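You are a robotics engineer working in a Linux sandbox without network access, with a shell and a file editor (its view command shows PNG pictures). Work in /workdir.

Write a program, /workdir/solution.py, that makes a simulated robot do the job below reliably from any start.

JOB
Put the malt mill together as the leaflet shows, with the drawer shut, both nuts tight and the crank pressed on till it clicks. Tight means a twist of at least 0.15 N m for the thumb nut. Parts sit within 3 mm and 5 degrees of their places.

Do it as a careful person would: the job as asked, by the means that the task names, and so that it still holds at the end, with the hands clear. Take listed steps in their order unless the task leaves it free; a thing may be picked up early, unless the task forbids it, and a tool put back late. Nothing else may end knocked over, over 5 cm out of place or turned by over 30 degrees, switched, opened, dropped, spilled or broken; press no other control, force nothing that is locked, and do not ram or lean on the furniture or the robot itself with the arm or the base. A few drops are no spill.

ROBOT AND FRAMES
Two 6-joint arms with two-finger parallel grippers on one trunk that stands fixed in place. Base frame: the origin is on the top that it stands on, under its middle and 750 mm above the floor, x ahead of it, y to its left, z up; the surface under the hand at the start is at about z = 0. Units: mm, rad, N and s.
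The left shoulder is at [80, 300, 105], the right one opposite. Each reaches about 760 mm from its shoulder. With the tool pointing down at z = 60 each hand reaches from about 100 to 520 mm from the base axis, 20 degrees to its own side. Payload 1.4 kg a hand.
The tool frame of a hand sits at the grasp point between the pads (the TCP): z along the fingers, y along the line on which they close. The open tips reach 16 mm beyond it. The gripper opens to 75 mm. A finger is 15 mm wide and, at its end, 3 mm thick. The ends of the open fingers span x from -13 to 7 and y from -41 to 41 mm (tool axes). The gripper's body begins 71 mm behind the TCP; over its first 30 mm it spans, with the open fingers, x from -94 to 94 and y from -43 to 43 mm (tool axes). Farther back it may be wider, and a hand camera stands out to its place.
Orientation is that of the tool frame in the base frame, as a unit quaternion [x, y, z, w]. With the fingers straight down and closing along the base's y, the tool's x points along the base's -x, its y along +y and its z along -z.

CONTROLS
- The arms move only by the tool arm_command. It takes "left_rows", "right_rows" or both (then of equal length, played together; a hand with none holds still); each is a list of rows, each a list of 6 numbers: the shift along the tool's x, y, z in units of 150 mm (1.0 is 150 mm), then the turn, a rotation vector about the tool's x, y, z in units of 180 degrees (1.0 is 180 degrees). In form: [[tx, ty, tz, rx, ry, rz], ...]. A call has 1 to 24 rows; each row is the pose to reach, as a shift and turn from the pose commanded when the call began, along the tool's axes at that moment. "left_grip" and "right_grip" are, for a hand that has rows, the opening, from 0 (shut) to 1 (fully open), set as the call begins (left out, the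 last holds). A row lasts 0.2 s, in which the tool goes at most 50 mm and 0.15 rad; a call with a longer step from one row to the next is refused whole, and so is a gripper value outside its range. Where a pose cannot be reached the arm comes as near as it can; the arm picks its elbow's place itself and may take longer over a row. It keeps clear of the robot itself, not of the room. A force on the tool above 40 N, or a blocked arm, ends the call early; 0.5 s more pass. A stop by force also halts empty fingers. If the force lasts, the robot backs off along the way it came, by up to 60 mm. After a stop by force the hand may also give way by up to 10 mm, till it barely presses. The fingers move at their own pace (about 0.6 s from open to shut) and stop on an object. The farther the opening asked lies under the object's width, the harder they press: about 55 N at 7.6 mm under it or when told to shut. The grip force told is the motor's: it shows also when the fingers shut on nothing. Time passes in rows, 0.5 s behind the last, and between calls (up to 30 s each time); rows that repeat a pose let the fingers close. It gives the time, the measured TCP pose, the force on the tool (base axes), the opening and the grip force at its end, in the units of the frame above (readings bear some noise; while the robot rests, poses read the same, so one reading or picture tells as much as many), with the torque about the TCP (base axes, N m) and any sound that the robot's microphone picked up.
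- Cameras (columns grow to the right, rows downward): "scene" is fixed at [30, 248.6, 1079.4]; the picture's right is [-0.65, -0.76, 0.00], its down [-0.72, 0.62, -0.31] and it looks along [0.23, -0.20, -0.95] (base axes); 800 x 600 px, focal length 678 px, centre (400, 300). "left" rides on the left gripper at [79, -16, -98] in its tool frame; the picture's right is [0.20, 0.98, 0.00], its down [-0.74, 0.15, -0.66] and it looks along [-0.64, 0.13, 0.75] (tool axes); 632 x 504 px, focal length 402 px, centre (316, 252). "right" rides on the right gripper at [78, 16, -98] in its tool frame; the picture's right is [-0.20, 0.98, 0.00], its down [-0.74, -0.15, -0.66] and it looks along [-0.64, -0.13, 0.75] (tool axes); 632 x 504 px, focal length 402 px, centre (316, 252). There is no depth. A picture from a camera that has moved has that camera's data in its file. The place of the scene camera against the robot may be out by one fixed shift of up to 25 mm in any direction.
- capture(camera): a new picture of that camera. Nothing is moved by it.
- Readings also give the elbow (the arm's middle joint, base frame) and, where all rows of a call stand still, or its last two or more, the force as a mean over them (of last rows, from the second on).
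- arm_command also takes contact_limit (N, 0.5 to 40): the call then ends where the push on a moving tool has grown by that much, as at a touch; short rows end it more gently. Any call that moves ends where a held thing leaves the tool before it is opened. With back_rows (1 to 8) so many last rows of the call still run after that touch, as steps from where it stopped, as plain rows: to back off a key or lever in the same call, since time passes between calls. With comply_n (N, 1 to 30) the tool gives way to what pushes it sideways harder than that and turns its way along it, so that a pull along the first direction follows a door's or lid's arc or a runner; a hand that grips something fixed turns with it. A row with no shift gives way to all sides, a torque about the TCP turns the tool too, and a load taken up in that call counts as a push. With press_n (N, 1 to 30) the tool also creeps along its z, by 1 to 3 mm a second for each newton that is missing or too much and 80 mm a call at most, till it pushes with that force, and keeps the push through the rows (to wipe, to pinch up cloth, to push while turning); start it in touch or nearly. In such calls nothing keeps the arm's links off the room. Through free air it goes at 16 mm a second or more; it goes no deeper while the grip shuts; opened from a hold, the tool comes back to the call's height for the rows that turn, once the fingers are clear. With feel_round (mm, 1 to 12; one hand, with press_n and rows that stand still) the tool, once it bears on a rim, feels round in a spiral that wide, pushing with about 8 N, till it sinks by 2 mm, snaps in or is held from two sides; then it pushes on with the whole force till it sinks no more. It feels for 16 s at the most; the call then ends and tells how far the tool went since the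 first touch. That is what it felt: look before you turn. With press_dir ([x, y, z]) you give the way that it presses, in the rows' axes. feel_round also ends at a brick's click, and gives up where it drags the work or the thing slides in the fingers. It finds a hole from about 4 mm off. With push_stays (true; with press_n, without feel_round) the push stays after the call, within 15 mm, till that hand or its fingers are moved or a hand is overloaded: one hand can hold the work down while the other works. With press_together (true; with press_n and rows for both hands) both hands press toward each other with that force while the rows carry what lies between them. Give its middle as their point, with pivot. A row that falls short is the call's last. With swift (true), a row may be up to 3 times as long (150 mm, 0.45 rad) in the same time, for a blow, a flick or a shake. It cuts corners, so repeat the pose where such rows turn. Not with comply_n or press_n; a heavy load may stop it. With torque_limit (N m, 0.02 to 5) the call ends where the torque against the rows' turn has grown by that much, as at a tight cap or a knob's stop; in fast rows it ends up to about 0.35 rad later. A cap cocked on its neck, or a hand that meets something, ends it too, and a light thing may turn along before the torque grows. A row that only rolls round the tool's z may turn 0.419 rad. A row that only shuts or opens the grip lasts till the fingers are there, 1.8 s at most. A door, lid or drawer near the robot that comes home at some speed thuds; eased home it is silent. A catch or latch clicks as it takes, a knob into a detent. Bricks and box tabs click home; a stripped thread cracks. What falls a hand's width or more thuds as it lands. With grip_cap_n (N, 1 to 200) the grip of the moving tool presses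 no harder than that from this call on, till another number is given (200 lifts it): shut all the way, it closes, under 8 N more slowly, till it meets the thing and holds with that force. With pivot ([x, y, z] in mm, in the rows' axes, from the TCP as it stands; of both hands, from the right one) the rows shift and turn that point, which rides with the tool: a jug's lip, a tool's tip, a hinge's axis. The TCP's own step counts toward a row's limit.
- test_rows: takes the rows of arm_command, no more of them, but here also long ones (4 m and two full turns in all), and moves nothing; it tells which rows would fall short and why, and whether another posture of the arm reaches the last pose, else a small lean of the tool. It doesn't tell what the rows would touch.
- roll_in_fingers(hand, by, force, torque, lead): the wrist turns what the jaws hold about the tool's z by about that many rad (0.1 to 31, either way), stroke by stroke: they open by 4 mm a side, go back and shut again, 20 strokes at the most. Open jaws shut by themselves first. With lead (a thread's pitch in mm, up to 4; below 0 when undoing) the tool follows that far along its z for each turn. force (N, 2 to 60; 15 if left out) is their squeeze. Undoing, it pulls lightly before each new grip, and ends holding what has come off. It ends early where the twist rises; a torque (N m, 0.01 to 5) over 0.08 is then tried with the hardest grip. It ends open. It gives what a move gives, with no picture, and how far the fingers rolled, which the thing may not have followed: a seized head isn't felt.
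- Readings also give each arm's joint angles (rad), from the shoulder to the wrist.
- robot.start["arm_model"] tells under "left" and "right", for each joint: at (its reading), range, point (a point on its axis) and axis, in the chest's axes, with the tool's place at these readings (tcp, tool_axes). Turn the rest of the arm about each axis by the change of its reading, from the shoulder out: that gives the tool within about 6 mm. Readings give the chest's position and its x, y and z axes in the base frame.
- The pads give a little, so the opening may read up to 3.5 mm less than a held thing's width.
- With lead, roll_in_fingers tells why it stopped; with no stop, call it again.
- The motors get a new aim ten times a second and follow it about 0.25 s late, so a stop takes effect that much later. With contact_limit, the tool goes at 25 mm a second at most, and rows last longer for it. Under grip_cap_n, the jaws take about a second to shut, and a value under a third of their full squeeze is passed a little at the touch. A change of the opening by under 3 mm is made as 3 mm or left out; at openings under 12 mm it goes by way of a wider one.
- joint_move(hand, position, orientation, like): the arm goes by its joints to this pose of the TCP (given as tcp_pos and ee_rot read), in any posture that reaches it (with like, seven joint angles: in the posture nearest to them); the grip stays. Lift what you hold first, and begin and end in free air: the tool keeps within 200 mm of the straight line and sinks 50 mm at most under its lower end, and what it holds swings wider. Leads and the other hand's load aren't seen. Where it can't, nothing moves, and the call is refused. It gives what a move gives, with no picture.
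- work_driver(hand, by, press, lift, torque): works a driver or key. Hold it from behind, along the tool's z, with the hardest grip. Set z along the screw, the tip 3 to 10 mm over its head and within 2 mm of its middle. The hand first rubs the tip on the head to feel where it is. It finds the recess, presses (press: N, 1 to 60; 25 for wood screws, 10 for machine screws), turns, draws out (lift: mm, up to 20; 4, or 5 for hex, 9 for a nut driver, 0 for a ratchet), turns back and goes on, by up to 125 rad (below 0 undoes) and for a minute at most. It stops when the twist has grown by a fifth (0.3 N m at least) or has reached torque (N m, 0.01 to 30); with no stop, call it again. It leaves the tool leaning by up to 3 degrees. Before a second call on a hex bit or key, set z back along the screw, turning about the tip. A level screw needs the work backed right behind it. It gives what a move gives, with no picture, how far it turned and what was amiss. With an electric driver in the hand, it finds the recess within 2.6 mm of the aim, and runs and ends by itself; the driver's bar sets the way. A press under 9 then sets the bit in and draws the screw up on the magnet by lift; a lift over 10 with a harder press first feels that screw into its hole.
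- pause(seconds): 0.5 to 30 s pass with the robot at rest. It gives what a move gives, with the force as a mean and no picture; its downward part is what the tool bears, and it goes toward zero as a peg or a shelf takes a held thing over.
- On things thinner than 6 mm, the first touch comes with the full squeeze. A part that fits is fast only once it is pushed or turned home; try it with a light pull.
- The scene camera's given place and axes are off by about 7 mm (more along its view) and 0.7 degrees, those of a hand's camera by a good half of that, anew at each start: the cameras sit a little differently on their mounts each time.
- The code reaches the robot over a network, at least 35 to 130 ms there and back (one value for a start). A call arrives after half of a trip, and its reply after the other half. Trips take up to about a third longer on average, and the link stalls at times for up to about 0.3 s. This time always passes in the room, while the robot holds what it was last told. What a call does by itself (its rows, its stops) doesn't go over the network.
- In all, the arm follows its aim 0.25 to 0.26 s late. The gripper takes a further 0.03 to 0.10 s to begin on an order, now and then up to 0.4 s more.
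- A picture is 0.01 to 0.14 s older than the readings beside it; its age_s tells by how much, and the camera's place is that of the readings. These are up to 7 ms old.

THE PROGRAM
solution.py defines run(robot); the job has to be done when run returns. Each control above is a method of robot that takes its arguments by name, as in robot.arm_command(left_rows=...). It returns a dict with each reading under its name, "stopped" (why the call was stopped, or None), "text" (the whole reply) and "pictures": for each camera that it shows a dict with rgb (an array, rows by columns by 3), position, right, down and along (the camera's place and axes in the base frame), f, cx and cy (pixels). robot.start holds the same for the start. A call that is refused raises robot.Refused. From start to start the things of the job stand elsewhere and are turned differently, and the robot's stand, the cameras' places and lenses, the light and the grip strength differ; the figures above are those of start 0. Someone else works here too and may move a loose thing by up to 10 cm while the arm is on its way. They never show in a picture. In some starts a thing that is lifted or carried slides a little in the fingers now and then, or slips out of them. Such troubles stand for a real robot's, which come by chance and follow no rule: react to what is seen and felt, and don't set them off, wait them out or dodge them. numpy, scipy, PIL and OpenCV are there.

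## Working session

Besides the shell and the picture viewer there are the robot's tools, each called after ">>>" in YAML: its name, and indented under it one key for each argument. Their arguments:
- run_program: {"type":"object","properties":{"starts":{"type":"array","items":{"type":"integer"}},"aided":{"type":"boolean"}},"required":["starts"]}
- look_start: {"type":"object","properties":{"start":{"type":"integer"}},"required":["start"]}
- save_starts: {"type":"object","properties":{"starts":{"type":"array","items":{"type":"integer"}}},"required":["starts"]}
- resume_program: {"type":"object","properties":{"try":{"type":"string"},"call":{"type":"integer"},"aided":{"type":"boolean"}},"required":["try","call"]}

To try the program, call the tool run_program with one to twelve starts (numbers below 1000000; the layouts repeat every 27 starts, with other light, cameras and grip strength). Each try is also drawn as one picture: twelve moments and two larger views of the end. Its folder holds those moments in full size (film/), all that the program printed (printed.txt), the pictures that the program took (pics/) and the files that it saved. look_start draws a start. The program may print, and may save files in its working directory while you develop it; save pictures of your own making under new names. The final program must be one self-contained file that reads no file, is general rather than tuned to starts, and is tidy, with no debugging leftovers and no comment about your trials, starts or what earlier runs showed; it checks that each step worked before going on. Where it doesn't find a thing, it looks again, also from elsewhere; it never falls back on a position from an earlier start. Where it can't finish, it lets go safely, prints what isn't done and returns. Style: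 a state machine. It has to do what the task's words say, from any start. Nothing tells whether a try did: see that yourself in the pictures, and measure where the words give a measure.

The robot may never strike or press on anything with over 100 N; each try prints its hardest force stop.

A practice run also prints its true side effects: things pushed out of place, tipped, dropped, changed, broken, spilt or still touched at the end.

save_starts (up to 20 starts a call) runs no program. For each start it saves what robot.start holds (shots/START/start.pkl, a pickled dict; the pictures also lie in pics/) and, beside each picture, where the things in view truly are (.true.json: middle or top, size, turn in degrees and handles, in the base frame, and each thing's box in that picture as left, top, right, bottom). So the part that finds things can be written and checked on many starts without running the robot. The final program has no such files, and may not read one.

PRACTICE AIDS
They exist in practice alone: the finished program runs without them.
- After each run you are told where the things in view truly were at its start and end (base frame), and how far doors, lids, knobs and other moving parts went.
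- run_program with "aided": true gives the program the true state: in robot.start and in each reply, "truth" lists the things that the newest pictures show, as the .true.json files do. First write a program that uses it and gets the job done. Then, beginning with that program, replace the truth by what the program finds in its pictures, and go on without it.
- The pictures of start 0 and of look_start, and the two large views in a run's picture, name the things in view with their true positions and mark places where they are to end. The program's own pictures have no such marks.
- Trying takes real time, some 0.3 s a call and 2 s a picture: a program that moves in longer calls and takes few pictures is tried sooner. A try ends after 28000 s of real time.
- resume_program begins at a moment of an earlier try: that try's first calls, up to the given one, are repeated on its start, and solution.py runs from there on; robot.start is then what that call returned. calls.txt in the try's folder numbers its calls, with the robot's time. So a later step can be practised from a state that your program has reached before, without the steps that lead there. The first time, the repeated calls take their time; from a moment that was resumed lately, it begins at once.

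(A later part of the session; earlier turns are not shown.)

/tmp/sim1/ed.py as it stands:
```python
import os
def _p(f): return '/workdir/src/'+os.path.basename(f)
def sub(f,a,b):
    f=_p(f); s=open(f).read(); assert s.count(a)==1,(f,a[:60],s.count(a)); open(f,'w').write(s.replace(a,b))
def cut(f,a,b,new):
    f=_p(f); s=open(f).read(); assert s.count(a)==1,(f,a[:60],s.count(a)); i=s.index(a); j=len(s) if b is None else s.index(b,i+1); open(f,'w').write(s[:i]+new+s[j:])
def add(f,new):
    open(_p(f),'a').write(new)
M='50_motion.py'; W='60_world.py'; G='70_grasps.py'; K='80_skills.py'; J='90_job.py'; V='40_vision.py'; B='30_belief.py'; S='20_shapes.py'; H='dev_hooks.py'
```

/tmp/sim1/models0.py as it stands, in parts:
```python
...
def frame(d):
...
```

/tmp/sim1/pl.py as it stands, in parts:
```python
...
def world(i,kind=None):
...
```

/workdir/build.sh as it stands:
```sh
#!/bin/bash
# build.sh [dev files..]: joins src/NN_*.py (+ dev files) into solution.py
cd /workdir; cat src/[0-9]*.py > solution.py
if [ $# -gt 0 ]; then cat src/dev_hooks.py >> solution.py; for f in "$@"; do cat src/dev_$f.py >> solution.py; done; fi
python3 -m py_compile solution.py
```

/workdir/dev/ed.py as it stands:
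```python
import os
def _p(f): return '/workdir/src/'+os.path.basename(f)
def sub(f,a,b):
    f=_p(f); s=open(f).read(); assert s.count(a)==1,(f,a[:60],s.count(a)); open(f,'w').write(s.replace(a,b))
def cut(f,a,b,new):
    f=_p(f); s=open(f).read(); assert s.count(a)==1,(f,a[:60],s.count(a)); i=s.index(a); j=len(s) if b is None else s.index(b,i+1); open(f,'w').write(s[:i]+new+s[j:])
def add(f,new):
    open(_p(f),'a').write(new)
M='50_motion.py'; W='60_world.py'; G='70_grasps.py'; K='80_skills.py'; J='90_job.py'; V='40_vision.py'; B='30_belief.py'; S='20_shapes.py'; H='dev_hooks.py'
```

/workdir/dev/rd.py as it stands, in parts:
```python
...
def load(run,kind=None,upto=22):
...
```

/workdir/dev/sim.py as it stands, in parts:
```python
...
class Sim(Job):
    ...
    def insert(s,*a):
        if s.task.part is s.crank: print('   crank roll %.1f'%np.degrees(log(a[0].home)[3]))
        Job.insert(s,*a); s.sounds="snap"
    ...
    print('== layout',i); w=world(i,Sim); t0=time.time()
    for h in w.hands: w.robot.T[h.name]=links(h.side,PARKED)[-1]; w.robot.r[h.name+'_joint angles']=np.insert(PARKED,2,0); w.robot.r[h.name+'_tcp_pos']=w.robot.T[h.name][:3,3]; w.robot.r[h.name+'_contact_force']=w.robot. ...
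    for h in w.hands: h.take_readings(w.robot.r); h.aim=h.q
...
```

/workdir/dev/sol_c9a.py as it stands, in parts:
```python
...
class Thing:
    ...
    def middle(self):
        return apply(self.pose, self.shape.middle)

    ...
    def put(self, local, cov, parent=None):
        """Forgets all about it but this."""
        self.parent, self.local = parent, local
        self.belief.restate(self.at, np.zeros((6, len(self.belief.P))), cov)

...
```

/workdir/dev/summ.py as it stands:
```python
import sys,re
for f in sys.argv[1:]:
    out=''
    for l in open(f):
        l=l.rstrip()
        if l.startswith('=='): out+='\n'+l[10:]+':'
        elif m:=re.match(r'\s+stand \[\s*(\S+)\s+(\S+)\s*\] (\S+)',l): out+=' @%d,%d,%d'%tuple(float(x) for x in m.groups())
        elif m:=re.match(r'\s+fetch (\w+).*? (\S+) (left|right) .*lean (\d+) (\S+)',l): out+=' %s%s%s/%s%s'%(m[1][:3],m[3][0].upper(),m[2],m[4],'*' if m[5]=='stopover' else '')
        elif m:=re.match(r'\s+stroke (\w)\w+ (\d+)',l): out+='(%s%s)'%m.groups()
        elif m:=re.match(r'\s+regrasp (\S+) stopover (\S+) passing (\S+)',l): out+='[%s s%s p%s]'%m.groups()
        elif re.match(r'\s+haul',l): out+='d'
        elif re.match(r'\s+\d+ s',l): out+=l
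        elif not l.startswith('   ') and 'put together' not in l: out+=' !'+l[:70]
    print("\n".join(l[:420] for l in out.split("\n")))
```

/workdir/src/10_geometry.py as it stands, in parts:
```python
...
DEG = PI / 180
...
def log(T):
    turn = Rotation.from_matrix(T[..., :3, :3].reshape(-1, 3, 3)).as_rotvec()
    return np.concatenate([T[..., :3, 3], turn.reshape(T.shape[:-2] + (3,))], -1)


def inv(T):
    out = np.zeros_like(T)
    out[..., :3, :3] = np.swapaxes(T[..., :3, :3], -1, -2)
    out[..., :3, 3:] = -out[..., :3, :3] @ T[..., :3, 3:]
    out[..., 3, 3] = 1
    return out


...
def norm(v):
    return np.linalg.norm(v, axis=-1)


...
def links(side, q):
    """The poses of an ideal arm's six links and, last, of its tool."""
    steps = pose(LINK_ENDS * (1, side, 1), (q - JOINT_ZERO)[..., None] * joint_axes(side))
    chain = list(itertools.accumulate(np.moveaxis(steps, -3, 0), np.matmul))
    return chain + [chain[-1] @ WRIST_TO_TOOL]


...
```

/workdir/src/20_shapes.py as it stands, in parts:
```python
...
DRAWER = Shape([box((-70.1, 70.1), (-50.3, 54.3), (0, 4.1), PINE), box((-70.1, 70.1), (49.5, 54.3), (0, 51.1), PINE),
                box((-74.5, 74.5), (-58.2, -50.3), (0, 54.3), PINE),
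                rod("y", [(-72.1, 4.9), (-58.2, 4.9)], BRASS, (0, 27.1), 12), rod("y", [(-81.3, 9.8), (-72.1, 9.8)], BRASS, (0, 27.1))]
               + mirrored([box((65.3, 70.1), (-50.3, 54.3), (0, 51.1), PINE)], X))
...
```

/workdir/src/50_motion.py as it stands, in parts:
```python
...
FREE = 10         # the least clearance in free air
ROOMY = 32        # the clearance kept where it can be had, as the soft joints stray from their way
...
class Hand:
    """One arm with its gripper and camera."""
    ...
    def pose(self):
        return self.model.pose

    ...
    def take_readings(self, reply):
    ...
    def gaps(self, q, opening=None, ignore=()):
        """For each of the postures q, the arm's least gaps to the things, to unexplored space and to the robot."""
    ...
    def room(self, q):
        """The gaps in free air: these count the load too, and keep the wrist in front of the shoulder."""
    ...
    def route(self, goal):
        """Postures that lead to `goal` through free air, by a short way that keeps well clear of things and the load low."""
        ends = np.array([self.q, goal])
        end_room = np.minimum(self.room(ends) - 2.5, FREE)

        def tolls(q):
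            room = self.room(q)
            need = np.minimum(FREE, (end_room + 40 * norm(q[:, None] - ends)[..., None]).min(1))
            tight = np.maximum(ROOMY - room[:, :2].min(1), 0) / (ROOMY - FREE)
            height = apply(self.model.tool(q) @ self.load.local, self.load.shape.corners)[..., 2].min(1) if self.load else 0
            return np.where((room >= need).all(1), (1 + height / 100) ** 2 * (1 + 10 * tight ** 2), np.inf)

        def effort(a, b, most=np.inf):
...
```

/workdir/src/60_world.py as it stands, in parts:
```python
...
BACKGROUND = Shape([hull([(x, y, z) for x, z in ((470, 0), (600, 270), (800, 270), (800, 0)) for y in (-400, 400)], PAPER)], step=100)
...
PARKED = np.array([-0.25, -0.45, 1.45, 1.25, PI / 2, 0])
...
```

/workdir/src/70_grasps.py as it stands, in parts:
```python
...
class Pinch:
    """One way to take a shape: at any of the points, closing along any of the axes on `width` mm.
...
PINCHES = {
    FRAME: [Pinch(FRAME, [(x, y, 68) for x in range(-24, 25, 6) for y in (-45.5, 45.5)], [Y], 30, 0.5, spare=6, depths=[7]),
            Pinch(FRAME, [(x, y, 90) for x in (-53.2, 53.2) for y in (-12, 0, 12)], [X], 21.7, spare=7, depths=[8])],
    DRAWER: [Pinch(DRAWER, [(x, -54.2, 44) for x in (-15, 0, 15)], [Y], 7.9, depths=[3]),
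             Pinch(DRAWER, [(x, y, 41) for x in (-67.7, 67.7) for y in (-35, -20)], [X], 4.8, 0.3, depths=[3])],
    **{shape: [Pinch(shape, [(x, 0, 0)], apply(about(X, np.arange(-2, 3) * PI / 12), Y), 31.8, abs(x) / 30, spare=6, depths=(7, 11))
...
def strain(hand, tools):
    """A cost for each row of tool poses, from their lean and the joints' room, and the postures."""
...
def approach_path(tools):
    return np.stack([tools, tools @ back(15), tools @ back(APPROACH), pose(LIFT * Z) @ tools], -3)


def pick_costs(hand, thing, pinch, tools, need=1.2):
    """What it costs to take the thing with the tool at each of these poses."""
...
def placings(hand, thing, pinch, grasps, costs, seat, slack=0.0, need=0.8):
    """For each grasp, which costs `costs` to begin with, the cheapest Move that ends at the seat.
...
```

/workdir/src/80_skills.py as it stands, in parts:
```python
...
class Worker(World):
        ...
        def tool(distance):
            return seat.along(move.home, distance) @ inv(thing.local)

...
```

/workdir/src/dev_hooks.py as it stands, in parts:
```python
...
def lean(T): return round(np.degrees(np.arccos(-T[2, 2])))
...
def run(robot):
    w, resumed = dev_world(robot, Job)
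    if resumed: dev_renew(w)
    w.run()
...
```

```bash
cd /workdir/dev; export OMP_NUM_THREADS=1 OPENBLAS_NUM_THREADS=1; awk '/== layout 9/{f=1} /== layout 14/{f=0} f' s1.txt | head -50 | cut -c1-170; awk '/== layout 23/{f=1} /== layout 24/{f=0} f' s2.txt | head -8 | cut -c1-170; cat pl.py | head -50
```

```text
== layout 9
   stand [171. -16.] 93.99999999999999 from [421.  24.] 174.0
   haul right 1.3 [-53.2  -7.1  96.3] 38 64 68
      drag lag [0. 0. 0.] [-0. -0. -0.] F [0. 0. 0.] [0. 0. 0.] read [0 0 0] [0 0 0] 21.7 
      drag lag [-0. -0.  0.] [-0.  0.  0.] F [-0. -0.  0.] [ 0. -0. -0.] read [0 0 0] [0 0 0] 21.7 
      drag lag [ 0. -0.  0.] [ 0. -0.  0.] F [-0. -0.  0.] [-0.  0. -0.] read [0 0 0] [0 0 0] 21.7 
      drag lag [0. 0. 0.] [ 0. -0.  0.] F [-0.  0.  0.] [-0.  0.  0.] read [0 0 0] [0 0 0] 21.7 
      drag lag [-0. -0.  0.] [-0.  0. -0.] F [-0. -0.  0.] [0. 0. 0.] read [0 0 0] [0 0 0] 21.7 
      drag lag [-0.  0.  0.] [ 0. -0. -0.] F [-0. -0.  0.] [-0.  0.  0.] read [0 0 0] [0 0 0] 21.7 
      drag lag [0. 0. 0.] [0. 0. 0.] F [0. 0. 0.] [-0.  0.  0.] read [0 0 0] [0 0 0] 21.7 
      drag lag [ 0. -0.  0.] [-0. -0. -0.] F [ 0. -0.  0.] [ 0.  0. -0.] read [0 0 0] [0 0 0] 21.7 
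      drag lag [-0.  0.  0.] [ 0.  0. -0.] F [-0.  0.  0.] [-0. -0. -0.] read [0 0 0] [0 0 0] 21.7 
      drag lag [ 0. -0.  0.] [-0. -0. -0.] F [0. 0. 0.] [ 0.  0. -0.] read [0 0 0] [0 0 0] 21.7 
      drag lag [ 0. -0.  0.] [ 0.  0. -0.] F [0. 0. 0.] [ 0. -0. -0.] read [0 0 0] [0 0 0] 21.7 
      drag lag [-0. -0.  0.] [-0.  0. -0.] F [-0. -0.  0.] [ 0. -0. -0.] read [0 0 0] [0 0 0] 21.7 
      drag lag [0. 0. 0.] [ 0. -0.  0.] F [-0. -0.  0.] [-0.  0.  0.] read [0 0 0] [0 0 0] 21.7 
      drag lag [ 0. -0.  0.] [ 0. -0. -0.] F [-0. -0.  0.] [-0.  0. -0.] read [0 0 0] [0 0 0] 21.7 
      drag lag [0. 0. 0.] [-0.  0. -0.] F [-0.  0.  0.] [-0.  0. -0.] read [0 0 0] [0 0 0] 21.7 
      drag lag [-0. -0.  0.] [-0. -0.  0.] F [-0. -0.  0.] [ 0.  0. -0.] read [0 0 0] [0 0 0] 21.7 
      drag lag [0. 0. 0.] [-0. -0. -0.] F [-0.  0.  0.] [-0.  0. -0.] read [0 0 0] [0 0 0] 21.7 
      drag lag [-0. -0.  0.] [-0. -0. -0.] F [-0. -0.  0.] [ 0.  0. -0.] read [0 0 0] [0 0 0] 21.7 
      drag lag [ 0. -0.  0.] [-0. -0. -0.] F [-0. -0.  0.] [-0.  0. -0.] read [0 0 0] [0 0 0] 21.7 
      drag lag [-0. -0.  0.] [-0.  0.  0.] F [-0. -0.  0.] [-0.  0. -0.] read [0 0 0] [0 0 0] 21.7 
      drag lag [0. 0. 0.] [-0. -0.  0.] F [-0.  0.  0.] [-0.  0. -0.] read [0 0 0] [0 0 0] 21.7 
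   haul right 0.5 [-53.2 -11.   97.9] 8 6 6
    RRT None
the drawer: the right arm finds no free way
   haul right 0.5 [-53.2 -11.   97.9] 8 6 6
    RRT None
the drawer: the right arm finds no free way
   haul right 0.5 [-53.2 -11.   97.9] 8 6 6
    RRT None
the drawer: the right arm finds no free way
   haul right 0.5 [-53.2 -11.   97.9] 8 6 6
    RRT None
      drag lag [-0. -0. -0.] [ 0. -0. -0.] F [-0. -0.  0.] [0. 0. 0.] read [0 0 0] [0 0 0] 21.7 
      drag lag [ 0.  0. -0.] [ 0. -0. -0.] F [-0.  0.  0.] [-0.  0.  0.] read [0 0 0] [0 0 0] 21.7 
   fetch drawer 1.2 left [ 15.8 -54.2  46.9] lean 15 55.0
    carry drawer 3 z 44 117 8 len 442/273 0.7s
      left 19.6 [ 0.   0.   0.4  0.   0.  -0. ] F [0 0 0]
      left 9.6 [ 0.   0.   0.4  0.   0.  -0. ] F [0 0 0]
      left -0.0 [ 0.   0.   0.4  0.   0.  -0. ] F [0 0 0]
   check 1 2 [0. 0. 0. 0. 0. 0.]
   stand [220.9  -6. ] -16.124093372856372 from [170.9 -16. ] 93.87590662714356
   haul right 1.0 [ 53.2 -12.   98. ] 0 29 42
      drag lag [0. 0. 0.] [ 0. -0.  0.] F [0. 0. 0.] [0. 0. 0.] read [0 0 0] [0 0 0] 21.7 
      drag lag [-0.  0.  0.] [-0. -0.  0.] F [0. 0. 0.] [ 0. -0.  0.] read [0 0 0] [0 0 0] 21.7 
      drag lag [ 0. -0.  0.] [-0. -0.  0.] F [0. 0. 0.] [ 0. -0.  0.] read [0 0 0] [0 0 0] 21.7 
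      drag lag [0. 0. 0.] [-0. -0.  0.] F [0. 0. 0.] [ 0. -0.  0.] read [0 0 0] [0 0 0] 21.7 
      drag lag [-0. -0.  0.] [-0.  0.  0.] F [0. 0. 0.] [ 0. -0.  0.] read [0 0 0] [0 0 0] 21.7 
== layout 23
   stand [337.  91.] -83.00000000000001 from [297.  71.] -143.0
   haul left 0.5 [-53.2 -14.1  97.7] 15 24 24
      drag lag [-0.  0.  0.] [0. 0. 0.] F [-0.  0.  0.] [0. 0. 0.] read [0 0 0] [0 0 0] 21.7 
      drag lag [ 0. -0.  0.] [-0. -0.  0.] F [ 0. -0.  0.] [ 0.  0. -0.] read [0 0 0] [0 0 0] 21.7 
      drag lag [-0.  0. -0.] [ 0.  0. -0.] F [-0.  0.  0.] [-0. -0.  0.] read [0 0 0] [0 0 0] 21.7 
      drag lag [ 0.  0. -0.] [ 0. -0.  0.] F [0. 0. 0.] [ 0.  0. -0.] read [0 0 0] [0 0 0] 21.7 
      drag lag [ 0. -0. -0.] [-0. -0. -0.] F [ 0. -0.  0.] [0. 0. 0.] read [0 0 0] [0 0 0] 21.7 
from lay import *
from fake import Fake
from solution import *
import solution
def world(i,kind=None):
    w=(kind or Worker)(Fake(i)); w.explored=True
    for t in layout(i):
        th=[u for u in w.things if u.shape is SH[t['name']] and not u.known]
        if not th: continue
        T=tpose(t)
        if th[0].shape in (CAP,NUT) and t['tilt']>60:
            T=pose(t['centre'])@about(Z,t['yaw']*DEG)@about(Y,-t['tilt']*DEG)@pose(-th[0].shape.middle)
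        th[0].put(T,spread(.3,.003))
    for h in w.hands: h.model.set_joints(np.array([-0.25,-0.45,1.45,1.25,PI/2,0]))
    return w
def seats(w):
    f=w.frame; spins=about(X,np.arange(-2,3)*PI/12); home=pose((0,-9.7,8.3)); A=np.arange(-12,12)*PI/12
    return [(w.drawer,Seat(f,home,(0,-122,0),[45,55,65,75],detours=inv(home)@drawer_at_mouth(4,-6,4,1)),pose((0,-9.7,7.4))),
     (w.rollers[0],Seat(f,pose((0,-SLOT_Y,AXLE_Z))@spins,(0,0,46),[0,6,11,15,18,21]),pose((0,-SLOT_Y,AXLE_Z))),
     (w.rollers[1],Seat(f,pose((0,SLOT_Y,AXLE_Z))@HALF_TURN[:,None]@spins,(0,0,46),[0,6,11,15,18,21]),pose((0,SLOT_Y,AXLE_Z))),
     *[(c,Seat(f,pose((x,0,CHEEK_TOP))@HALF_TURN,(0,0,26),[0,3,6]),pose((x,0,CHEEK_TOP))) for c,x in zip(w.caps,(-STUD_X,STUD_X))],
     *[(c,Seat(f,pose((x,0,152.2))@about(Z,A),(0,0,19),[8],detours=about(Z,[-SWEEP,SWEEP])),pose((x,0,152.2))) for c,x in zip(w.nuts,(-STUD_X,STUD_X))],
     (w.crank,Seat(f,pose((92.3,-SLOT_Y,AXLE_Z))@about(X,A),(20,0,0),[4],abs(A)),pose((92.3,-SLOT_Y,AXLE_Z))),
     (w.hopper,Seat(f,pose((0,0,LEDGE_Z))@HALF_TURN,(0,0,82),[0,5]),pose((0,0,LEDGE_Z))),
     (w.lid,Seat(f,pose((0,0,229.1))@QUARTER_TURNS,(0,0,15)),pose((0,0,229.1)))]
ln=lambda T:np.degrees(np.arccos(np.clip(-T[2,2],-1,1)))
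def pokes(w):
    f=w.frame; out=''
    for t,seat in ((w.drawer,Seat(f,pose((0,-9.7,7.4)),(0,-55,0))),(w.crank,Seat(f,pose((92.3,-SLOT_Y,AXLE_Z)),(6,0,0)))):
        m=plan(w.hands,t,seat.along(seat.poses[0],seat.length),seat,POKES); out+=' %s%4.1f'%(m.hand.name[0],m.cost) if m.hand else ' -----'
    return out
if __name__=='__main__':
  i=int(sys.argv[1]); print('             ',*['%-5s'%n for n in 'draw drive short cap- cap+ nut- nut+ crank hopp lid pdraw pcran'.split()])
  for x,y in eval(sys.argv[2]):
   for yaw in eval(sys.argv[3]):
    w=world(i); t0=time.time()
    w.frame.put(pose((x,y,0),(0,0,yaw*DEG)),0); out=''
    for t,seat,end in seats(w):
        if t.known:
            m=plan(w.hands,t,t.pose,seat)
            out+=' %s%4.1f'%(m.hand.name[0],m.cost) if m.hand and m.cost<99 else ' -----'
            if t is w.crank and m.hand: ca=' (%d)'%np.degrees(log(m.home)[3])
            elif t is w.crank: ca=''
        t.put(end,0,w.frame)
        if t is w.crank: pk=pokes(w)
    print('%3d %4d %4d'%(x,y,yaw),out+pk+ca,'%.0fs'%(time.time()-t0),flush=True)
```

```bash
cd /workdir/dev; export OMP_NUM_THREADS=1 OPENBLAS_NUM_THREADS=1; cat > t_nw.py <<'E'
import sys
sys.argv=['x','[]']
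from sim import *
import sim
class Stop(BaseException): pass
def anyw(h,goal,free):
    print('RRT',h.name,'start',(h.q/DEG).round(),'goal',(goal/DEG).round(),'room',h.room(np.array([h.q,goal])).round(1).tolist())
    q=np.linspace(h.q,goal,12); print(h.room(q).round().T); ch=links(h.side,q); print('wrist',(inv(ch[0])@ch[4])[:,0,3].round(), 'tcp',h.model.tool(np.array([h.q,goal]))[:,:3,3].round().tolist())
    raise Stop
Hand.any_way=anyw; S.FRAME_FRICTION=0; S.TRACE=None
def start(i):
    w=world(i,Sim)
    for h in w.hands: w.robot.T[h.name]=links(h.side,PARKED)[-1]; w.robot.r[h.name+'_joint angles']=np.insert(PARKED,2,0); w.robot.r[h.name+'_tcp_pos']=w.robot.T[h.name][:3,3]; w.robot.r[h.name+'_contact_force']=w.robot.r[h.name+'_ft_torque']=[0,0,0]; h.model.errors[:]=0
    for h in w.hands: h.take_readings(w.robot.r); h.aim=h.q
    return w
if __name__=='__main__':
  for i in (9,10):
    w=start(i)
    try: w.run()
    except Stop: pass
  w=start(23); w.frame.put(pose((337,91,0),(0,0,-83*DEG)),0); th=w.drawer
  for t in w.things:
    if t.known: print('  ',t.name,t.middle.round(),np.degrees(log(t.pose)[5]).round())
  for h in w.hands:
    for p in PINCHES[DRAWER]:
        tools=th.pose@p.tools
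        c,q=S.strain(h,S.approach_path(tools)); r=np.isfinite(c); pc=S.pick_costs(h,th,p,tools)
        m=S.placings(h,th,p,p.tools,np.zeros(len(p.tools)),w.tasks[0].seat,99); mc=np.array([x.cost for x in m])
        print(h.name,p.width,len(tools),'reach',r.sum(),'free',np.isfinite(pc).sum(),'place',np.isfinite(mc).sum(),'both',np.isfinite(mc+pc).sum())
E
timeout 500 python3 t_nw.py 2>&1 | cut -c1-200
```

```text
RRT right start [ 78. -18. 120.  59. 123.  58.] goal [57.  2. 91. 81. 95. 43.] room [[7.1, 40.0, 0.3], [15.2, 40.0, 25.8]]
[[ 7.  7.  7.  7.  7.  7.  7.  7. 10. 14. 15. 15.]
 [40. 40. 40. 40. 40. 40. 40. 40. 40. 40. 40. 40.]
 [ 0.  0.  0.  0.  1.  4.  6.  9. 13. 17. 21. 26.]]
wrist [216. 222. 229. 235. 241. 247. 254. 260. 266. 272. 279. 285.] tcp [[171.0, -73.0, 136.0], [195.0, -67.0, 171.0]]
RRT right start [78. 34. 68. 55. 92.  4.] goal [ 71. -31. 143.  52.  75. -41.] room [[26.6, 40.0, 27.3], [7.9, 37.6, 4.2]]
[[ 27.   7.  -7. -11. -11.  -9.  -9.  -8. -11.  -5.  10.   8.]
 [ 40.  40.  40.  40.  40.  40.  40.  40.  40.  40.  40.  38.]
 [ 27.  21.  24.  30.  20.  13.   5.  -7. -13.  -8.   6.   4.]]
wrist [450. 426. 400. 374. 346. 318. 290. 262. 234. 207. 180. 155.] tcp [[161.0, 161.0, 91.0], [100.0, -133.0, 55.0]]
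   frame [337.  91.  77.] -83.0
   leaflet [590.  91. 133.] -87.0
   drawer [218. 308.  36.] -168.0
   lid [372. 547.  31.] 52.0
   hopper [388. 316.  80.] -82.0
   roller board [ 301. -180.   20.] -89.0
   hopper board [299. 380.   9.] -82.0
   drive roller [ 240. -238.   30.] 1.0
   short roller [ 216. -173.   30.] 1.0
   crank [ 393. -248.   19.] -69.0
   cap 1 [385. -86.  27.] 89.0
   cap 2 [ 391. -159.   28.] -89.0
   nut 1 [ 315. -172.   16.] 164.0
   nut 2 [ 269. -105.   16.] -109.0
left 7.9 46 reach 18 free 0 place 16 both 0
left 4.8 62 reach 36 free 0 place 3 both 0
right 7.9 46 reach 0 free 0 place 17 both 0
right 4.8 62 reach 7 free 0 place 4 both 0
```

```bash
cd /workdir/dev; export OMP_NUM_THREADS=1 OPENBLAS_NUM_THREADS=1; cat > t_23.py <<'E'
from t_nw import *
w=start(23); th=w.drawer; h=w.hands[0]
for F in (w.frame.pose,pose((337,91,0),(0,0,-83*DEG))):
  w.frame.put(F,0)
  for p in PINCHES[DRAWER]:
    tools=th.pose@p.tools
    c,q=S.strain(h,S.approach_path(tools)); r=np.isfinite(c)
    g=h.gaps(q[r][:,:3].reshape(-1,6),p.wide,[th,h.other]).reshape(-1,3,3).min(1)
    k=np.argsort(-g[:,::2].min(1))[:6]
    for j in k: print(p.width,g[j].round(1),p.tools[r][j][:3,3].round(),S.lean(tools[r][j]),(q[r][j,0]/DEG).round())
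E
python3 t_23.py; grep -n "layout 23" -A3 *.txt | grep -i "fetch\|stand" | head -5; grep "fetch drawer" ../runs/0*_start23/log.txt ../runs/0*_start{50,77,104}/log.txt 2>/dev/null
```

```text
7.9 [ -4.9  39.2 -11.8] [-15. -54.  47.] 7 [-17. -18. 135.  56.  89.  -5.]
s2.txt-138-   stand [337.  91.] -83.00000000000001 from [297.  71.] -143.0/workdir/solution.py:2828: RuntimeWarning: invalid value encountered in arccos
  def lean(T): return round(np.degrees(np.arccos(-T[2, 2])))
Traceback (most recent call last):
  File "/workdir/dev/t_23.py", line 10, in <module>
    for j in k: print(p.width,g[j].round(1),p.tools[r][j][:3,3].round(),S.lean(tools[r][j]),(q[r][j,0]/DEG).round())
                                                                        ~~~~~~^^^^^^^^^^^^^
  File "/workdir/solution.py", line 2828, in lean
    def lean(T): return round(np.degrees(np.arccos(-T[2, 2])))
                        ~~~~~^^^^^^^^^^^^^^^^^^^^^^^^^^^^^^^^^
ValueError: cannot convert float NaN to integer
```

```bash
cd /workdir/dev; export OMP_NUM_THREADS=1 OPENBLAS_NUM_THREADS=1; sed -i 's/def lean(T): return round(np.degrees(np.arccos(-T\[2, 2\])))/def lean(T): return round(np.degrees(np.arccos(np.clip(-T[2, 2], -1, 1))))/' ../src/dev_hooks.py; (cd ..; ./build.sh 0); python3 t_23.py | tail -12; ls -t ../runs | tr '\n' ' ' | grep -o "[0-9]*_start\(23\|50\|77\|104\)\b"; grep -l "layout 23" *.txt /tmp/*.txt 2>/dev/null; python3 - <<'E'
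import json,glob
for f in glob.glob('/workdir/shots/23/pics/*scene*.true.json'):
    d=json.load(open(f)); d=d if isinstance(d,list) else d.get('things',d)
    for t in d: print(t['name'],t['centre'],t['yaw'],t['tilt'],t['size'])
E
```

```text
7.9 [ -4.9  39.2 -11.8] [-15. -54.  47.] 7 [-17. -18. 135.  56.  89.  -5.]
7.9 [  2.6  39.8 -14.7] [ 15. -54.  47.] 0 [-17. -17. 135.  62.  90.  -5.]
7.9 [-15.2  39.9   2.1] [-15. -54.  47.] 0 [-16. -10. 130.  60.  90.  -4.]
7.9 [ 11.8  39.2 -20.7] [ 15. -54.  47.] 7 [-18. -26. 139.  59.  89.  -5.]
7.9 [-23.2  39.3  16. ] [-15. -54.  47.] 8 [-16.  -3. 125.  65.  90.  -4.]
7.9 [-23.5  39.   25.3] [-16. -54.  47.] 15 [-15.   5. 120.  70.  91.  -3.]
4.8 [27.6 36.1 -3.2] [ 68. -18.  44.] 30 [ 46.  -9. 142.  73. 105. -28.]
4.8 [27.4 35.9 -7. ] [ 68. -19.  44.] 22 [ 42. -17. 143.  72. 103. -33.]
4.8 [ 27.6  36.1 -11.2] [ 68. -34.  44.] 30 [ 43. -12. 145.  73. 107. -31.]
4.8 [ 27.5  36.  -14.3] [ 68. -19.  44.] 15 [ 38. -25. 145.  72. 100. -39.]
4.8 [-16.3  35.9  40. ] [-68. -22.  43.] 38 [ -24.   -4.  127.   66.   54. -106.]
4.8 [-16.6  36.9  40. ] [-68. -20.  44.] 0 [-18.  -8. 129.  59.  90.  84.]
047_start23
s2.txt
malt mill frame [297.0, 71.0, 77.0] -143.0 0 [170.0, 120.0, 154.0]
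short roller [216.0, -173.0, 30.0] -89.0 90 [32.0, 32.0, 118.0]
drive roller [240.0, -238.0, 30.0] -89.0 90 [32.0, 32.0, 164.0]
bearing cap [385.0, -86.0, 27.0] 89.0 6 [22.0, 88.0, 32.0]
bearing cap [391.0, -159.0, 28.0] -89.0 0 [22.0, 88.0, 32.0]
mill hopper [388.0, 316.0, 80.0] -82.0 0 [120.0, 120.0, 143.0]
hopper lid [372.0, 547.0, 31.0] 52.0 9 [126.0, 126.0, 38.0]
grist drawer [218.0, 308.0, 36.0] -168.0 0 [150.0, 138.0, 55.0]
thumb nut [315.0, -172.0, 16.0] 164.0 0 [22.0, 21.0, 15.0]
thumb nut [269.0, -105.0, 16.0] -109.0 0 [22.0, 21.0, 15.0]
mill crank [393.0, -248.0, 19.0] 1.0 90 [95.0, 22.0, 78.0]
hopper board [299.0, 380.0, 9.0] -82.0 0 [300.0, 300.0, 17.0]
roller board [301.0, -180.0, 20.0] -89.0 0 [240.0, 300.0, 40.0]
malt mill leaflet [590.0, 91.0, 133.0] -87.0 0 [420.0, 193.0, 265.0]
```

>>> look_start:
  start: 23

```text
t: 0.0
left_tcp_pos: [239.4, 462.0, 130.9]
left_ee_rot: [-0.002, 1.0, 0.0, 0.003]
left_contact_force: [0.0, 0.1, 0.4]
left_ft_torque: [-0.04, -0.03, 0.02]
left_gripper_width: 74.9
left_grasp_force: 0.1
left_joint angles: [-0.63, 0.009, 0.0, 1.792, 1.335, 1.567, -0.627]
left_elbow: [78.1, 313.1, 369.1]
right_tcp_pos: [398.7, -297.4, 131.2]
right_ee_rot: [0.002, 1.0, 0.003, 0.002]
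right_contact_force: [-0.7, 0.1, -0.4]
right_ft_torque: [-0.02, 0.01, 0.0]
right_gripper_width: 74.9
right_grasp_force: 0.1
right_joint angles: [0.005, 0.435, 0.0, 1.271, 1.435, 1.566, 0.007]
right_elbow: [191.1, -299.1, 345.1]
chest position: [-0.0, -0.1, 105.2]
chest axes: [[1.0, 0.0, 0.0], [0.0, 1.0, 0.0], [0.0, 0.0, 1.0]]
pictures: runs/057_start23/pics/000_scene.png, runs/057_start23/pics/000_right.png, runs/057_start23/pics/000_left.png
```

View /workdir/runs/057_start23/pics/000_scene.png

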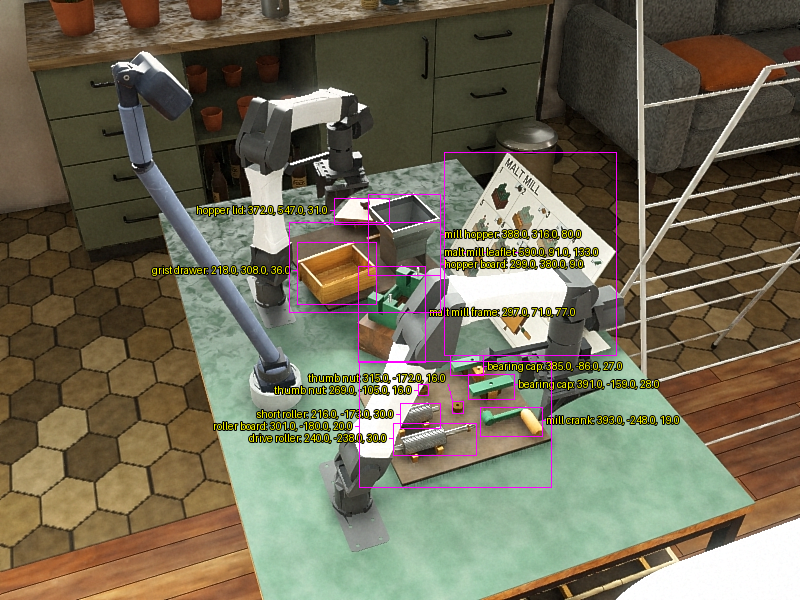

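```bash
cd /workdir; grep -n "fetch drawer\|^the drawer\|   stand\|regrasp" runs/047_start23/log.txt runs/047_start23/printed.txt 2>/dev/null | head -12 | cut -c1-200
```

```text
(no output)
```

```bash
cd /workdir/dev; cat > e117.py <<'E'
from ed import *
sub(M,"        end_room = np.minimum(self.room(ends) - 2.5, FREE)\n","        least, rise = np.array([FREE, FREE, 3]), np.array([30, 40, 10])      # from a tight end, the gaps must grow by `rise` a rad\n        end_room = np.minimum(self.room(ends) - 2.5, least)\n")
sub(M,"need = np.minimum(FREE, (end_room + 40 * norm(q[:, None] - ends)[..., None]).min(1))","need = np.minimum(least, (end_room + rise * norm(q[:, None] - ends)[..., None]).min(1))")
sub(M,"tight = np.maximum(ROOMY - room[:, :2].min(1), 0) / (ROOMY - FREE)","tight = np.maximum(ROOMY - (room + (0, 0, 14)).min(1), 0) / (ROOMY - FREE)")
sub(G,'''             Pinch(DRAWER, [(x, y, 41) for x in (-67.7, 67.7) for y in (-35, -20)], [X], 4.8, 0.3, depths=[3])],''',
'''             Pinch(DRAWER, [(x, y, 41) for x in (-67.7, 67.7) for y in (-35, -20)], [X], 4.8, 0.3, depths=[3]),
             Pinch(DRAWER, [(x, -54.2, 44) for x in (-50, -35, 35, 50)], [Y], 7.9, 0.8, depths=[3]),
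             Pinch(DRAWER, [(x, y, 41) for x in (-67.7, 67.7) for y in (0, 20, 35)], [X], 4.8, 0.8, depths=[3]),
             Pinch(DRAWER, [(x, 51.9, 41) for x in (-45, -20, 0, 20, 45)], [Y], 4.8, 0.8, depths=[3])],''')
E
python3 e117.py; (cd ..; ./build.sh 0); export OMP_NUM_THREADS=1 OPENBLAS_NUM_THREADS=1; (timeout 560 python3 -u sim.py "[9,10,13,16]" > s1.txt 2>&1 &  timeout 560 python3 -u sim.py "[23,20,21]" > s2.txt 2>&1; wait); python3 summ.py s1.txt | cut -c1-300; python3 summ.py s2.txt | cut -c1-300;  grep -c RRT s1.txt s2.txt
```

```text
9: @171,-16,93dd draL1.2/15 @220,-6,-16dd driR0.9/8 shoL2.7/30 capR1.7/15 capR2.1/23 nutL2.2/23(l100) nutR1.6/23(r135) craR3.0/15 hopL1.8/45 lidL1.5/38   62 s
10: @275,-33,-64d draR1.7/23 @245,-43,-25d driR1.1/17 shoR3.4/17 capR1.8/15 capR1.7/15 nutR1.7/23(r100) nutR1.8/15(r140) craR2.7/30 hopL2.0/45 lidL1.5/38   45 s
13: @334,56,-75d draL1.3/23 @214,16,-15d driR0.9/8 shoL2.6/21 capR2.0/15 capL2.5/23 nutR2.2/30(l110) nutR12.2/7*[inf s10.7 pinf] nutR6.6/22*[inf s5.8 pinf] nutR1.6/14(r135) craR3.0/15 hopL1.8/45 lidL1.6/38   106 s
16: @350,-25,-101dd draL1.2/15 @240,-25,-22d driR0.9/8 shoL2.8/31 capR1.6/15 capR1.8/15 nutR2.0/15(l100) nutR1.6/15(r135) craR2.8/30 hopL2.1/53 lidL1.6/38   46 s

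23: @337,91,-83d draL5.9/7[inf s4.6 pinf] draL1.2/0 @207,51,-12d driR1.0/8 shoL2.1/15 capR1.9/15 capR2.0/23 nutL1.9/15(l119) nutR1.8/22(l140) craR3.0/15 hopL1.7/45 lidL1.5/38   73 s
20: @347,2,-89d draL1.3/23 @227,-8,-19d driR1.5/31 shoL2.7/30 capR1.8/15 capR1.8/15 nutR2.1/30(l100) nutR11.9/15*[inf s10.7 pinf] nutR6.5/22*[inf s5.8 pinf] nutR1.5/14(r135) craR2.8/15 hopL1.8/53 lidL1.3/38   102 s
21: @352,13,-75d draL1.2/8 @242,-17,-24d driR0.9/8 shoL2.8/31 capR1.9/15 capR7.4/8*[inf s53.8 p6.1] nutR2.0/30(l105) nutR1.8/30(r140) craR2.8/30 hopL2.2/53 lidL1.5/38   75 s
s1.txt:3
s2.txt:1
```

```bash
cd /workdir
./build.sh 0
```

```text
(no output)
```

>>> run_program:
  starts: [120,130,114,116,131]

```text
start 120: the program ran to its end; ended at 1794 s after 1040 calls; force stops 0; side effects: none; picture: runs/058_start120/film.png
truly, at the start (base frame, mm): malt mill frame middle [268.0, -46.0, 77.0], turned -153.0 degrees; short roller middle [216.0, -313.0, 30.0], turned -91.0 degrees; drive roller middle [239.0, -379.0, 30.0], turned -91.0 degrees; bearing cap middle [396.0, -215.0, 24.0], turned 46.0 degrees; mill hopper middle [359.0, 151.0, 80.0], turned -95.0 degrees; hopper lid middle [374.0, 305.0, 36.0], turned -95.0 degrees; grist drawer middle [201.0, 212.0, 36.0], turned -95.0 degrees; thumb nut middle [142.0, -230.0, 9.0], turned 4.0 degrees; thumb nut middle [288.0, -219.0, 16.0], turned -34.0 degrees; mill crank middle [392.0, -392.0, 19.0], turned -1.0 degrees; roller board middle [301.0, -322.0, 20.0], turned -91.0 degrees; hopper board middle [287.0, 233.0, 9.0], turned -95.0 degrees; malt mill leaflet middle [587.0, -73.0, 133.0], turned -93.0 degrees
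truly, at the end (base frame, mm): malt mill frame middle [276.0, -54.0, 77.0], turned -36.0 degrees; bearing cap middle [232.0, -22.0, 130.0], turned 144.0 degrees; mill hopper middle [275.0, -54.0, 160.0], turned -36.0 degrees; hopper lid middle [276.0, -53.0, 243.0], turned -126.0 degrees; grist drawer middle [262.0, -72.0, 38.0], turned -36.0 degrees; thumb nut middle [233.0, -22.0, 154.0], turned -70.0 degrees; roller board middle [301.0, -322.0, 20.0], turned -91.0 degrees; hopper board middle [287.0, 233.0, 9.0], turned -95.0 degrees
a bearing cap: the cap 2 has to be taken another way
The mill is put together.

start 130: the program ran to its end; ended at 1773 s after 982 calls; force stops 0; side effects: none; picture: runs/058_start130/film.png
truly, at the start (base frame, mm): malt mill frame middle [383.0, 87.0, 77.0], turned -42.0 degrees; short roller middle [257.0, -177.0, 30.0], turned -90.0 degrees; drive roller middle [279.0, -242.0, 30.0], turned -90.0 degrees; bearing cap middle [422.0, -75.0, 25.0], turned 45.0 degrees; bearing cap middle [432.0, -165.0, 28.0], turned -90.0 degrees; mill hopper middle [438.0, 289.0, 80.0], turned 18.0 degrees; hopper lid middle [454.0, 503.0, 36.0], turned 25.0 degrees; grist drawer middle [254.0, 418.0, 36.0], turned -101.0 degrees; thumb nut middle [238.0, -43.0, 10.0], turned 176.0 degrees; thumb nut middle [339.0, -111.0, 16.0], turned -62.0 degrees; mill crank middle [433.0, -254.0, 19.0], turned 0.0 degrees; hopper board middle [344.0, 389.0, 9.0], turned -90.0 degrees; roller board middle [342.0, -184.0, 20.0], turned -90.0 degrees; malt mill leaflet middle [658.0, 116.0, 133.0], turned -90.0 degrees
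truly, at the end (base frame, mm): malt mill frame middle [206.0, 71.0, 77.0], turned -16.0 degrees; short roller middle [209.0, 87.0, 108.0], turned -106.0 degrees; drive roller middle [223.0, 49.0, 108.0], turned -106.0 degrees; bearing cap middle [256.0, 56.0, 130.0], turned 164.0 degrees; bearing cap middle [155.0, 85.0, 130.0], turned -16.0 degrees; mill hopper middle [438.0, 289.0, 80.0], turned 18.0 degrees; hopper lid middle [454.0, 503.0, 36.0], turned 25.0 degrees; grist drawer middle [198.0, 48.0, 38.0], turned -16.0 degrees; thumb nut middle [257.0, 56.0, 154.0], turned -102.0 degrees; thumb nut middle [155.0, 85.0, 154.0], turned -24.0 degrees; mill crank middle [425.0, -254.0, 19.0], turned -1.0 degrees; hopper board middle [344.0, 389.0, 9.0], turned -90.0 degrees; roller board middle [342.0, -184.0, 20.0], turned -90.0 degrees
a thumb nut: the nut 1 has to be taken another way
a thumb nut: no way is found to take the nut 2 to its place
a thumb nut: the nut 2 slipped out of the fingers
a thumb nut: the nut 2 slipped out of the fingers
the crank: the crank slipped out of the fingers
the crank: the crank is not found
the crank: the crank slipped out of the fingers
the crank: no way is found to take the crank to its place
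the crank: the right arm finds no free way
the crank: the right arm finds no free way
the crank: the right arm finds no free way
the crank: the right arm finds no free way
the crank: the right arm finds no free way
the crank: the right arm finds no free way
the crank: the right arm finds no free way
the crank: the right arm finds no free way
Not done: the crank, the hopper, the lid.

start 114: the program ran to its end; ended at 1403 s after 859 calls; force stops 0; side effects: none; picture: runs/058_start114/film.png
truly, at the start (base frame, mm): malt mill frame middle [332.0, -59.0, 77.0], turned -13.0 degrees; short roller middle [215.0, -367.0, 30.0], turned -90.0 degrees; drive roller middle [238.0, -432.0, 30.0], turned -90.0 degrees; bearing cap middle [351.0, -251.0, 20.0], turned 134.0 degrees; bearing cap middle [390.0, -355.0, 28.0], turned -90.0 degrees; mill hopper middle [382.0, 111.0, 80.0], turned -90.0 degrees; hopper lid middle [458.0, 302.0, 30.0], turned -164.0 degrees; grist drawer middle [205.0, 154.0, 36.0], turned -156.0 degrees; thumb nut middle [310.0, -381.0, 16.0], turned 164.0 degrees; thumb nut middle [238.0, -264.0, 16.0], turned -148.0 degrees; mill crank middle [392.0, -444.0, 19.0], turned 0.0 degrees; roller board middle [300.0, -375.0, 20.0], turned -90.0 degrees; hopper board middle [301.0, 186.0, 9.0], turned -90.0 degrees; malt mill leaflet middle [596.0, -141.0, 133.0], turned -91.0 degrees
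truly, at the end (base frame, mm): malt mill frame middle [317.0, -97.0, 77.0], turned -42.0 degrees; bearing cap middle [278.0, -61.0, 130.0], turned 138.0 degrees; mill hopper middle [317.0, -96.0, 160.0], turned -42.0 degrees; hopper lid middle [316.0, -97.0, 243.0], turned 138.0 degrees; grist drawer middle [302.0, -114.0, 38.0], turned -42.0 degrees; thumb nut middle [278.0, -61.0, 154.0], turned 162.0 degrees; roller board middle [300.0, -375.0, 20.0], turned -90.0 degrees; hopper board middle [301.0, 186.0, 9.0], turned -90.0 degrees
The mill is put together.

start 116: the program ran to its end; ended at 1523 s after 886 calls; force stops 0; side effects: none; picture: runs/058_start116/film.png
truly, at the start (base frame, mm): malt mill frame middle [386.0, -145.0, 77.0], turned 163.0 degrees; short roller middle [265.0, -367.0, 30.0], turned -90.0 degrees; drive roller middle [288.0, -432.0, 30.0], turned -90.0 degrees; bearing cap middle [440.0, -300.0, 28.0], turned -90.0 degrees; bearing cap middle [440.0, -355.0, 28.0], turned -90.0 degrees; mill hopper middle [431.0, 104.0, 80.0], turned -85.0 degrees; hopper lid middle [445.0, 291.0, 36.0], turned 78.0 degrees; grist drawer middle [265.0, 134.0, 36.0], turned -85.0 degrees; thumb nut middle [209.0, -256.0, 16.0], turned -15.0 degrees; thumb nut middle [354.0, -266.0, 16.0], turned 51.0 degrees; mill crank middle [442.0, -444.0, 19.0], turned 0.0 degrees; roller board middle [350.0, -375.0, 20.0], turned -90.0 degrees; hopper board middle [345.0, 171.0, 9.0], turned -85.0 degrees; malt mill leaflet middle [652.0, -153.0, 133.0], turned -90.0 degrees
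truly, at the end (base frame, mm): malt mill frame middle [326.0, -119.0, 77.0], turned -48.0 degrees; bearing cap middle [291.0, -78.0, 130.0], turned -49.0 degrees; mill hopper middle [326.0, -119.0, 160.0], turned -48.0 degrees; hopper lid middle [325.0, -120.0, 243.0], turned 42.0 degrees; grist drawer middle [309.0, -135.0, 38.0], turned -48.0 degrees; thumb nut middle [291.0, -79.0, 154.0], turned 84.0 degrees; roller board middle [350.0, -375.0, 20.0], turned -90.0 degrees; hopper board middle [345.0, 171.0, 9.0], turned -85.0 degrees
The mill is put together.

start 131: the program ran to its end; ended at 1806 s after 1002 calls; force stops 0; side effects: none; picture: runs/058_start131/film.png
truly, at the start (base frame, mm): malt mill frame middle [297.0, 71.0, 77.0], turned -143.0 degrees; short roller middle [216.0, -173.0, 30.0], turned -89.0 degrees; drive roller middle [240.0, -238.0, 30.0], turned -89.0 degrees; bearing cap middle [385.0, -86.0, 27.0], turned 89.0 degrees; bearing cap middle [391.0, -159.0, 28.0], turned -89.0 degrees; mill hopper middle [388.0, 316.0, 80.0], turned -82.0 degrees; hopper lid middle [372.0, 547.0, 31.0], turned 52.0 degrees; grist drawer middle [218.0, 308.0, 36.0], turned -168.0 degrees; thumb nut middle [315.0, -172.0, 16.0], turned 164.0 degrees; thumb nut middle [269.0, -105.0, 16.0], turned -109.0 degrees; mill crank middle [393.0, -248.0, 19.0], turned 1.0 degrees; hopper board middle [299.0, 380.0, 9.0], turned -82.0 degrees; roller board middle [301.0, -180.0, 20.0], turned -89.0 degrees; malt mill leaflet middle [590.0, 91.0, 133.0], turned -87.0 degrees
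truly, at the end (base frame, mm): malt mill frame middle [214.0, 40.0, 77.0], turned -10.0 degrees; bearing cap middle [163.0, 49.0, 130.0], turned -10.0 degrees; mill hopper middle [215.0, 39.0, 160.0], turned 170.0 degrees; hopper lid middle [214.0, 39.0, 243.0], turned -100.0 degrees; grist drawer middle [210.0, 17.0, 38.0], turned -10.0 degrees; thumb nut middle [162.0, 49.0, 154.0], turned -141.0 degrees; mill crank middle [340.0, 1.0, 71.0], turned -101.0 degrees; hopper board middle [299.0, 380.0, 9.0], turned -82.0 degrees; roller board middle [301.0, -180.0, 20.0], turned -89.0 degrees
a bearing cap: the cap 1 is not where it was
a bearing cap: the cap 1 has to be taken another way
a bearing cap: the cap 1 is not where it was
The mill is put together.
```

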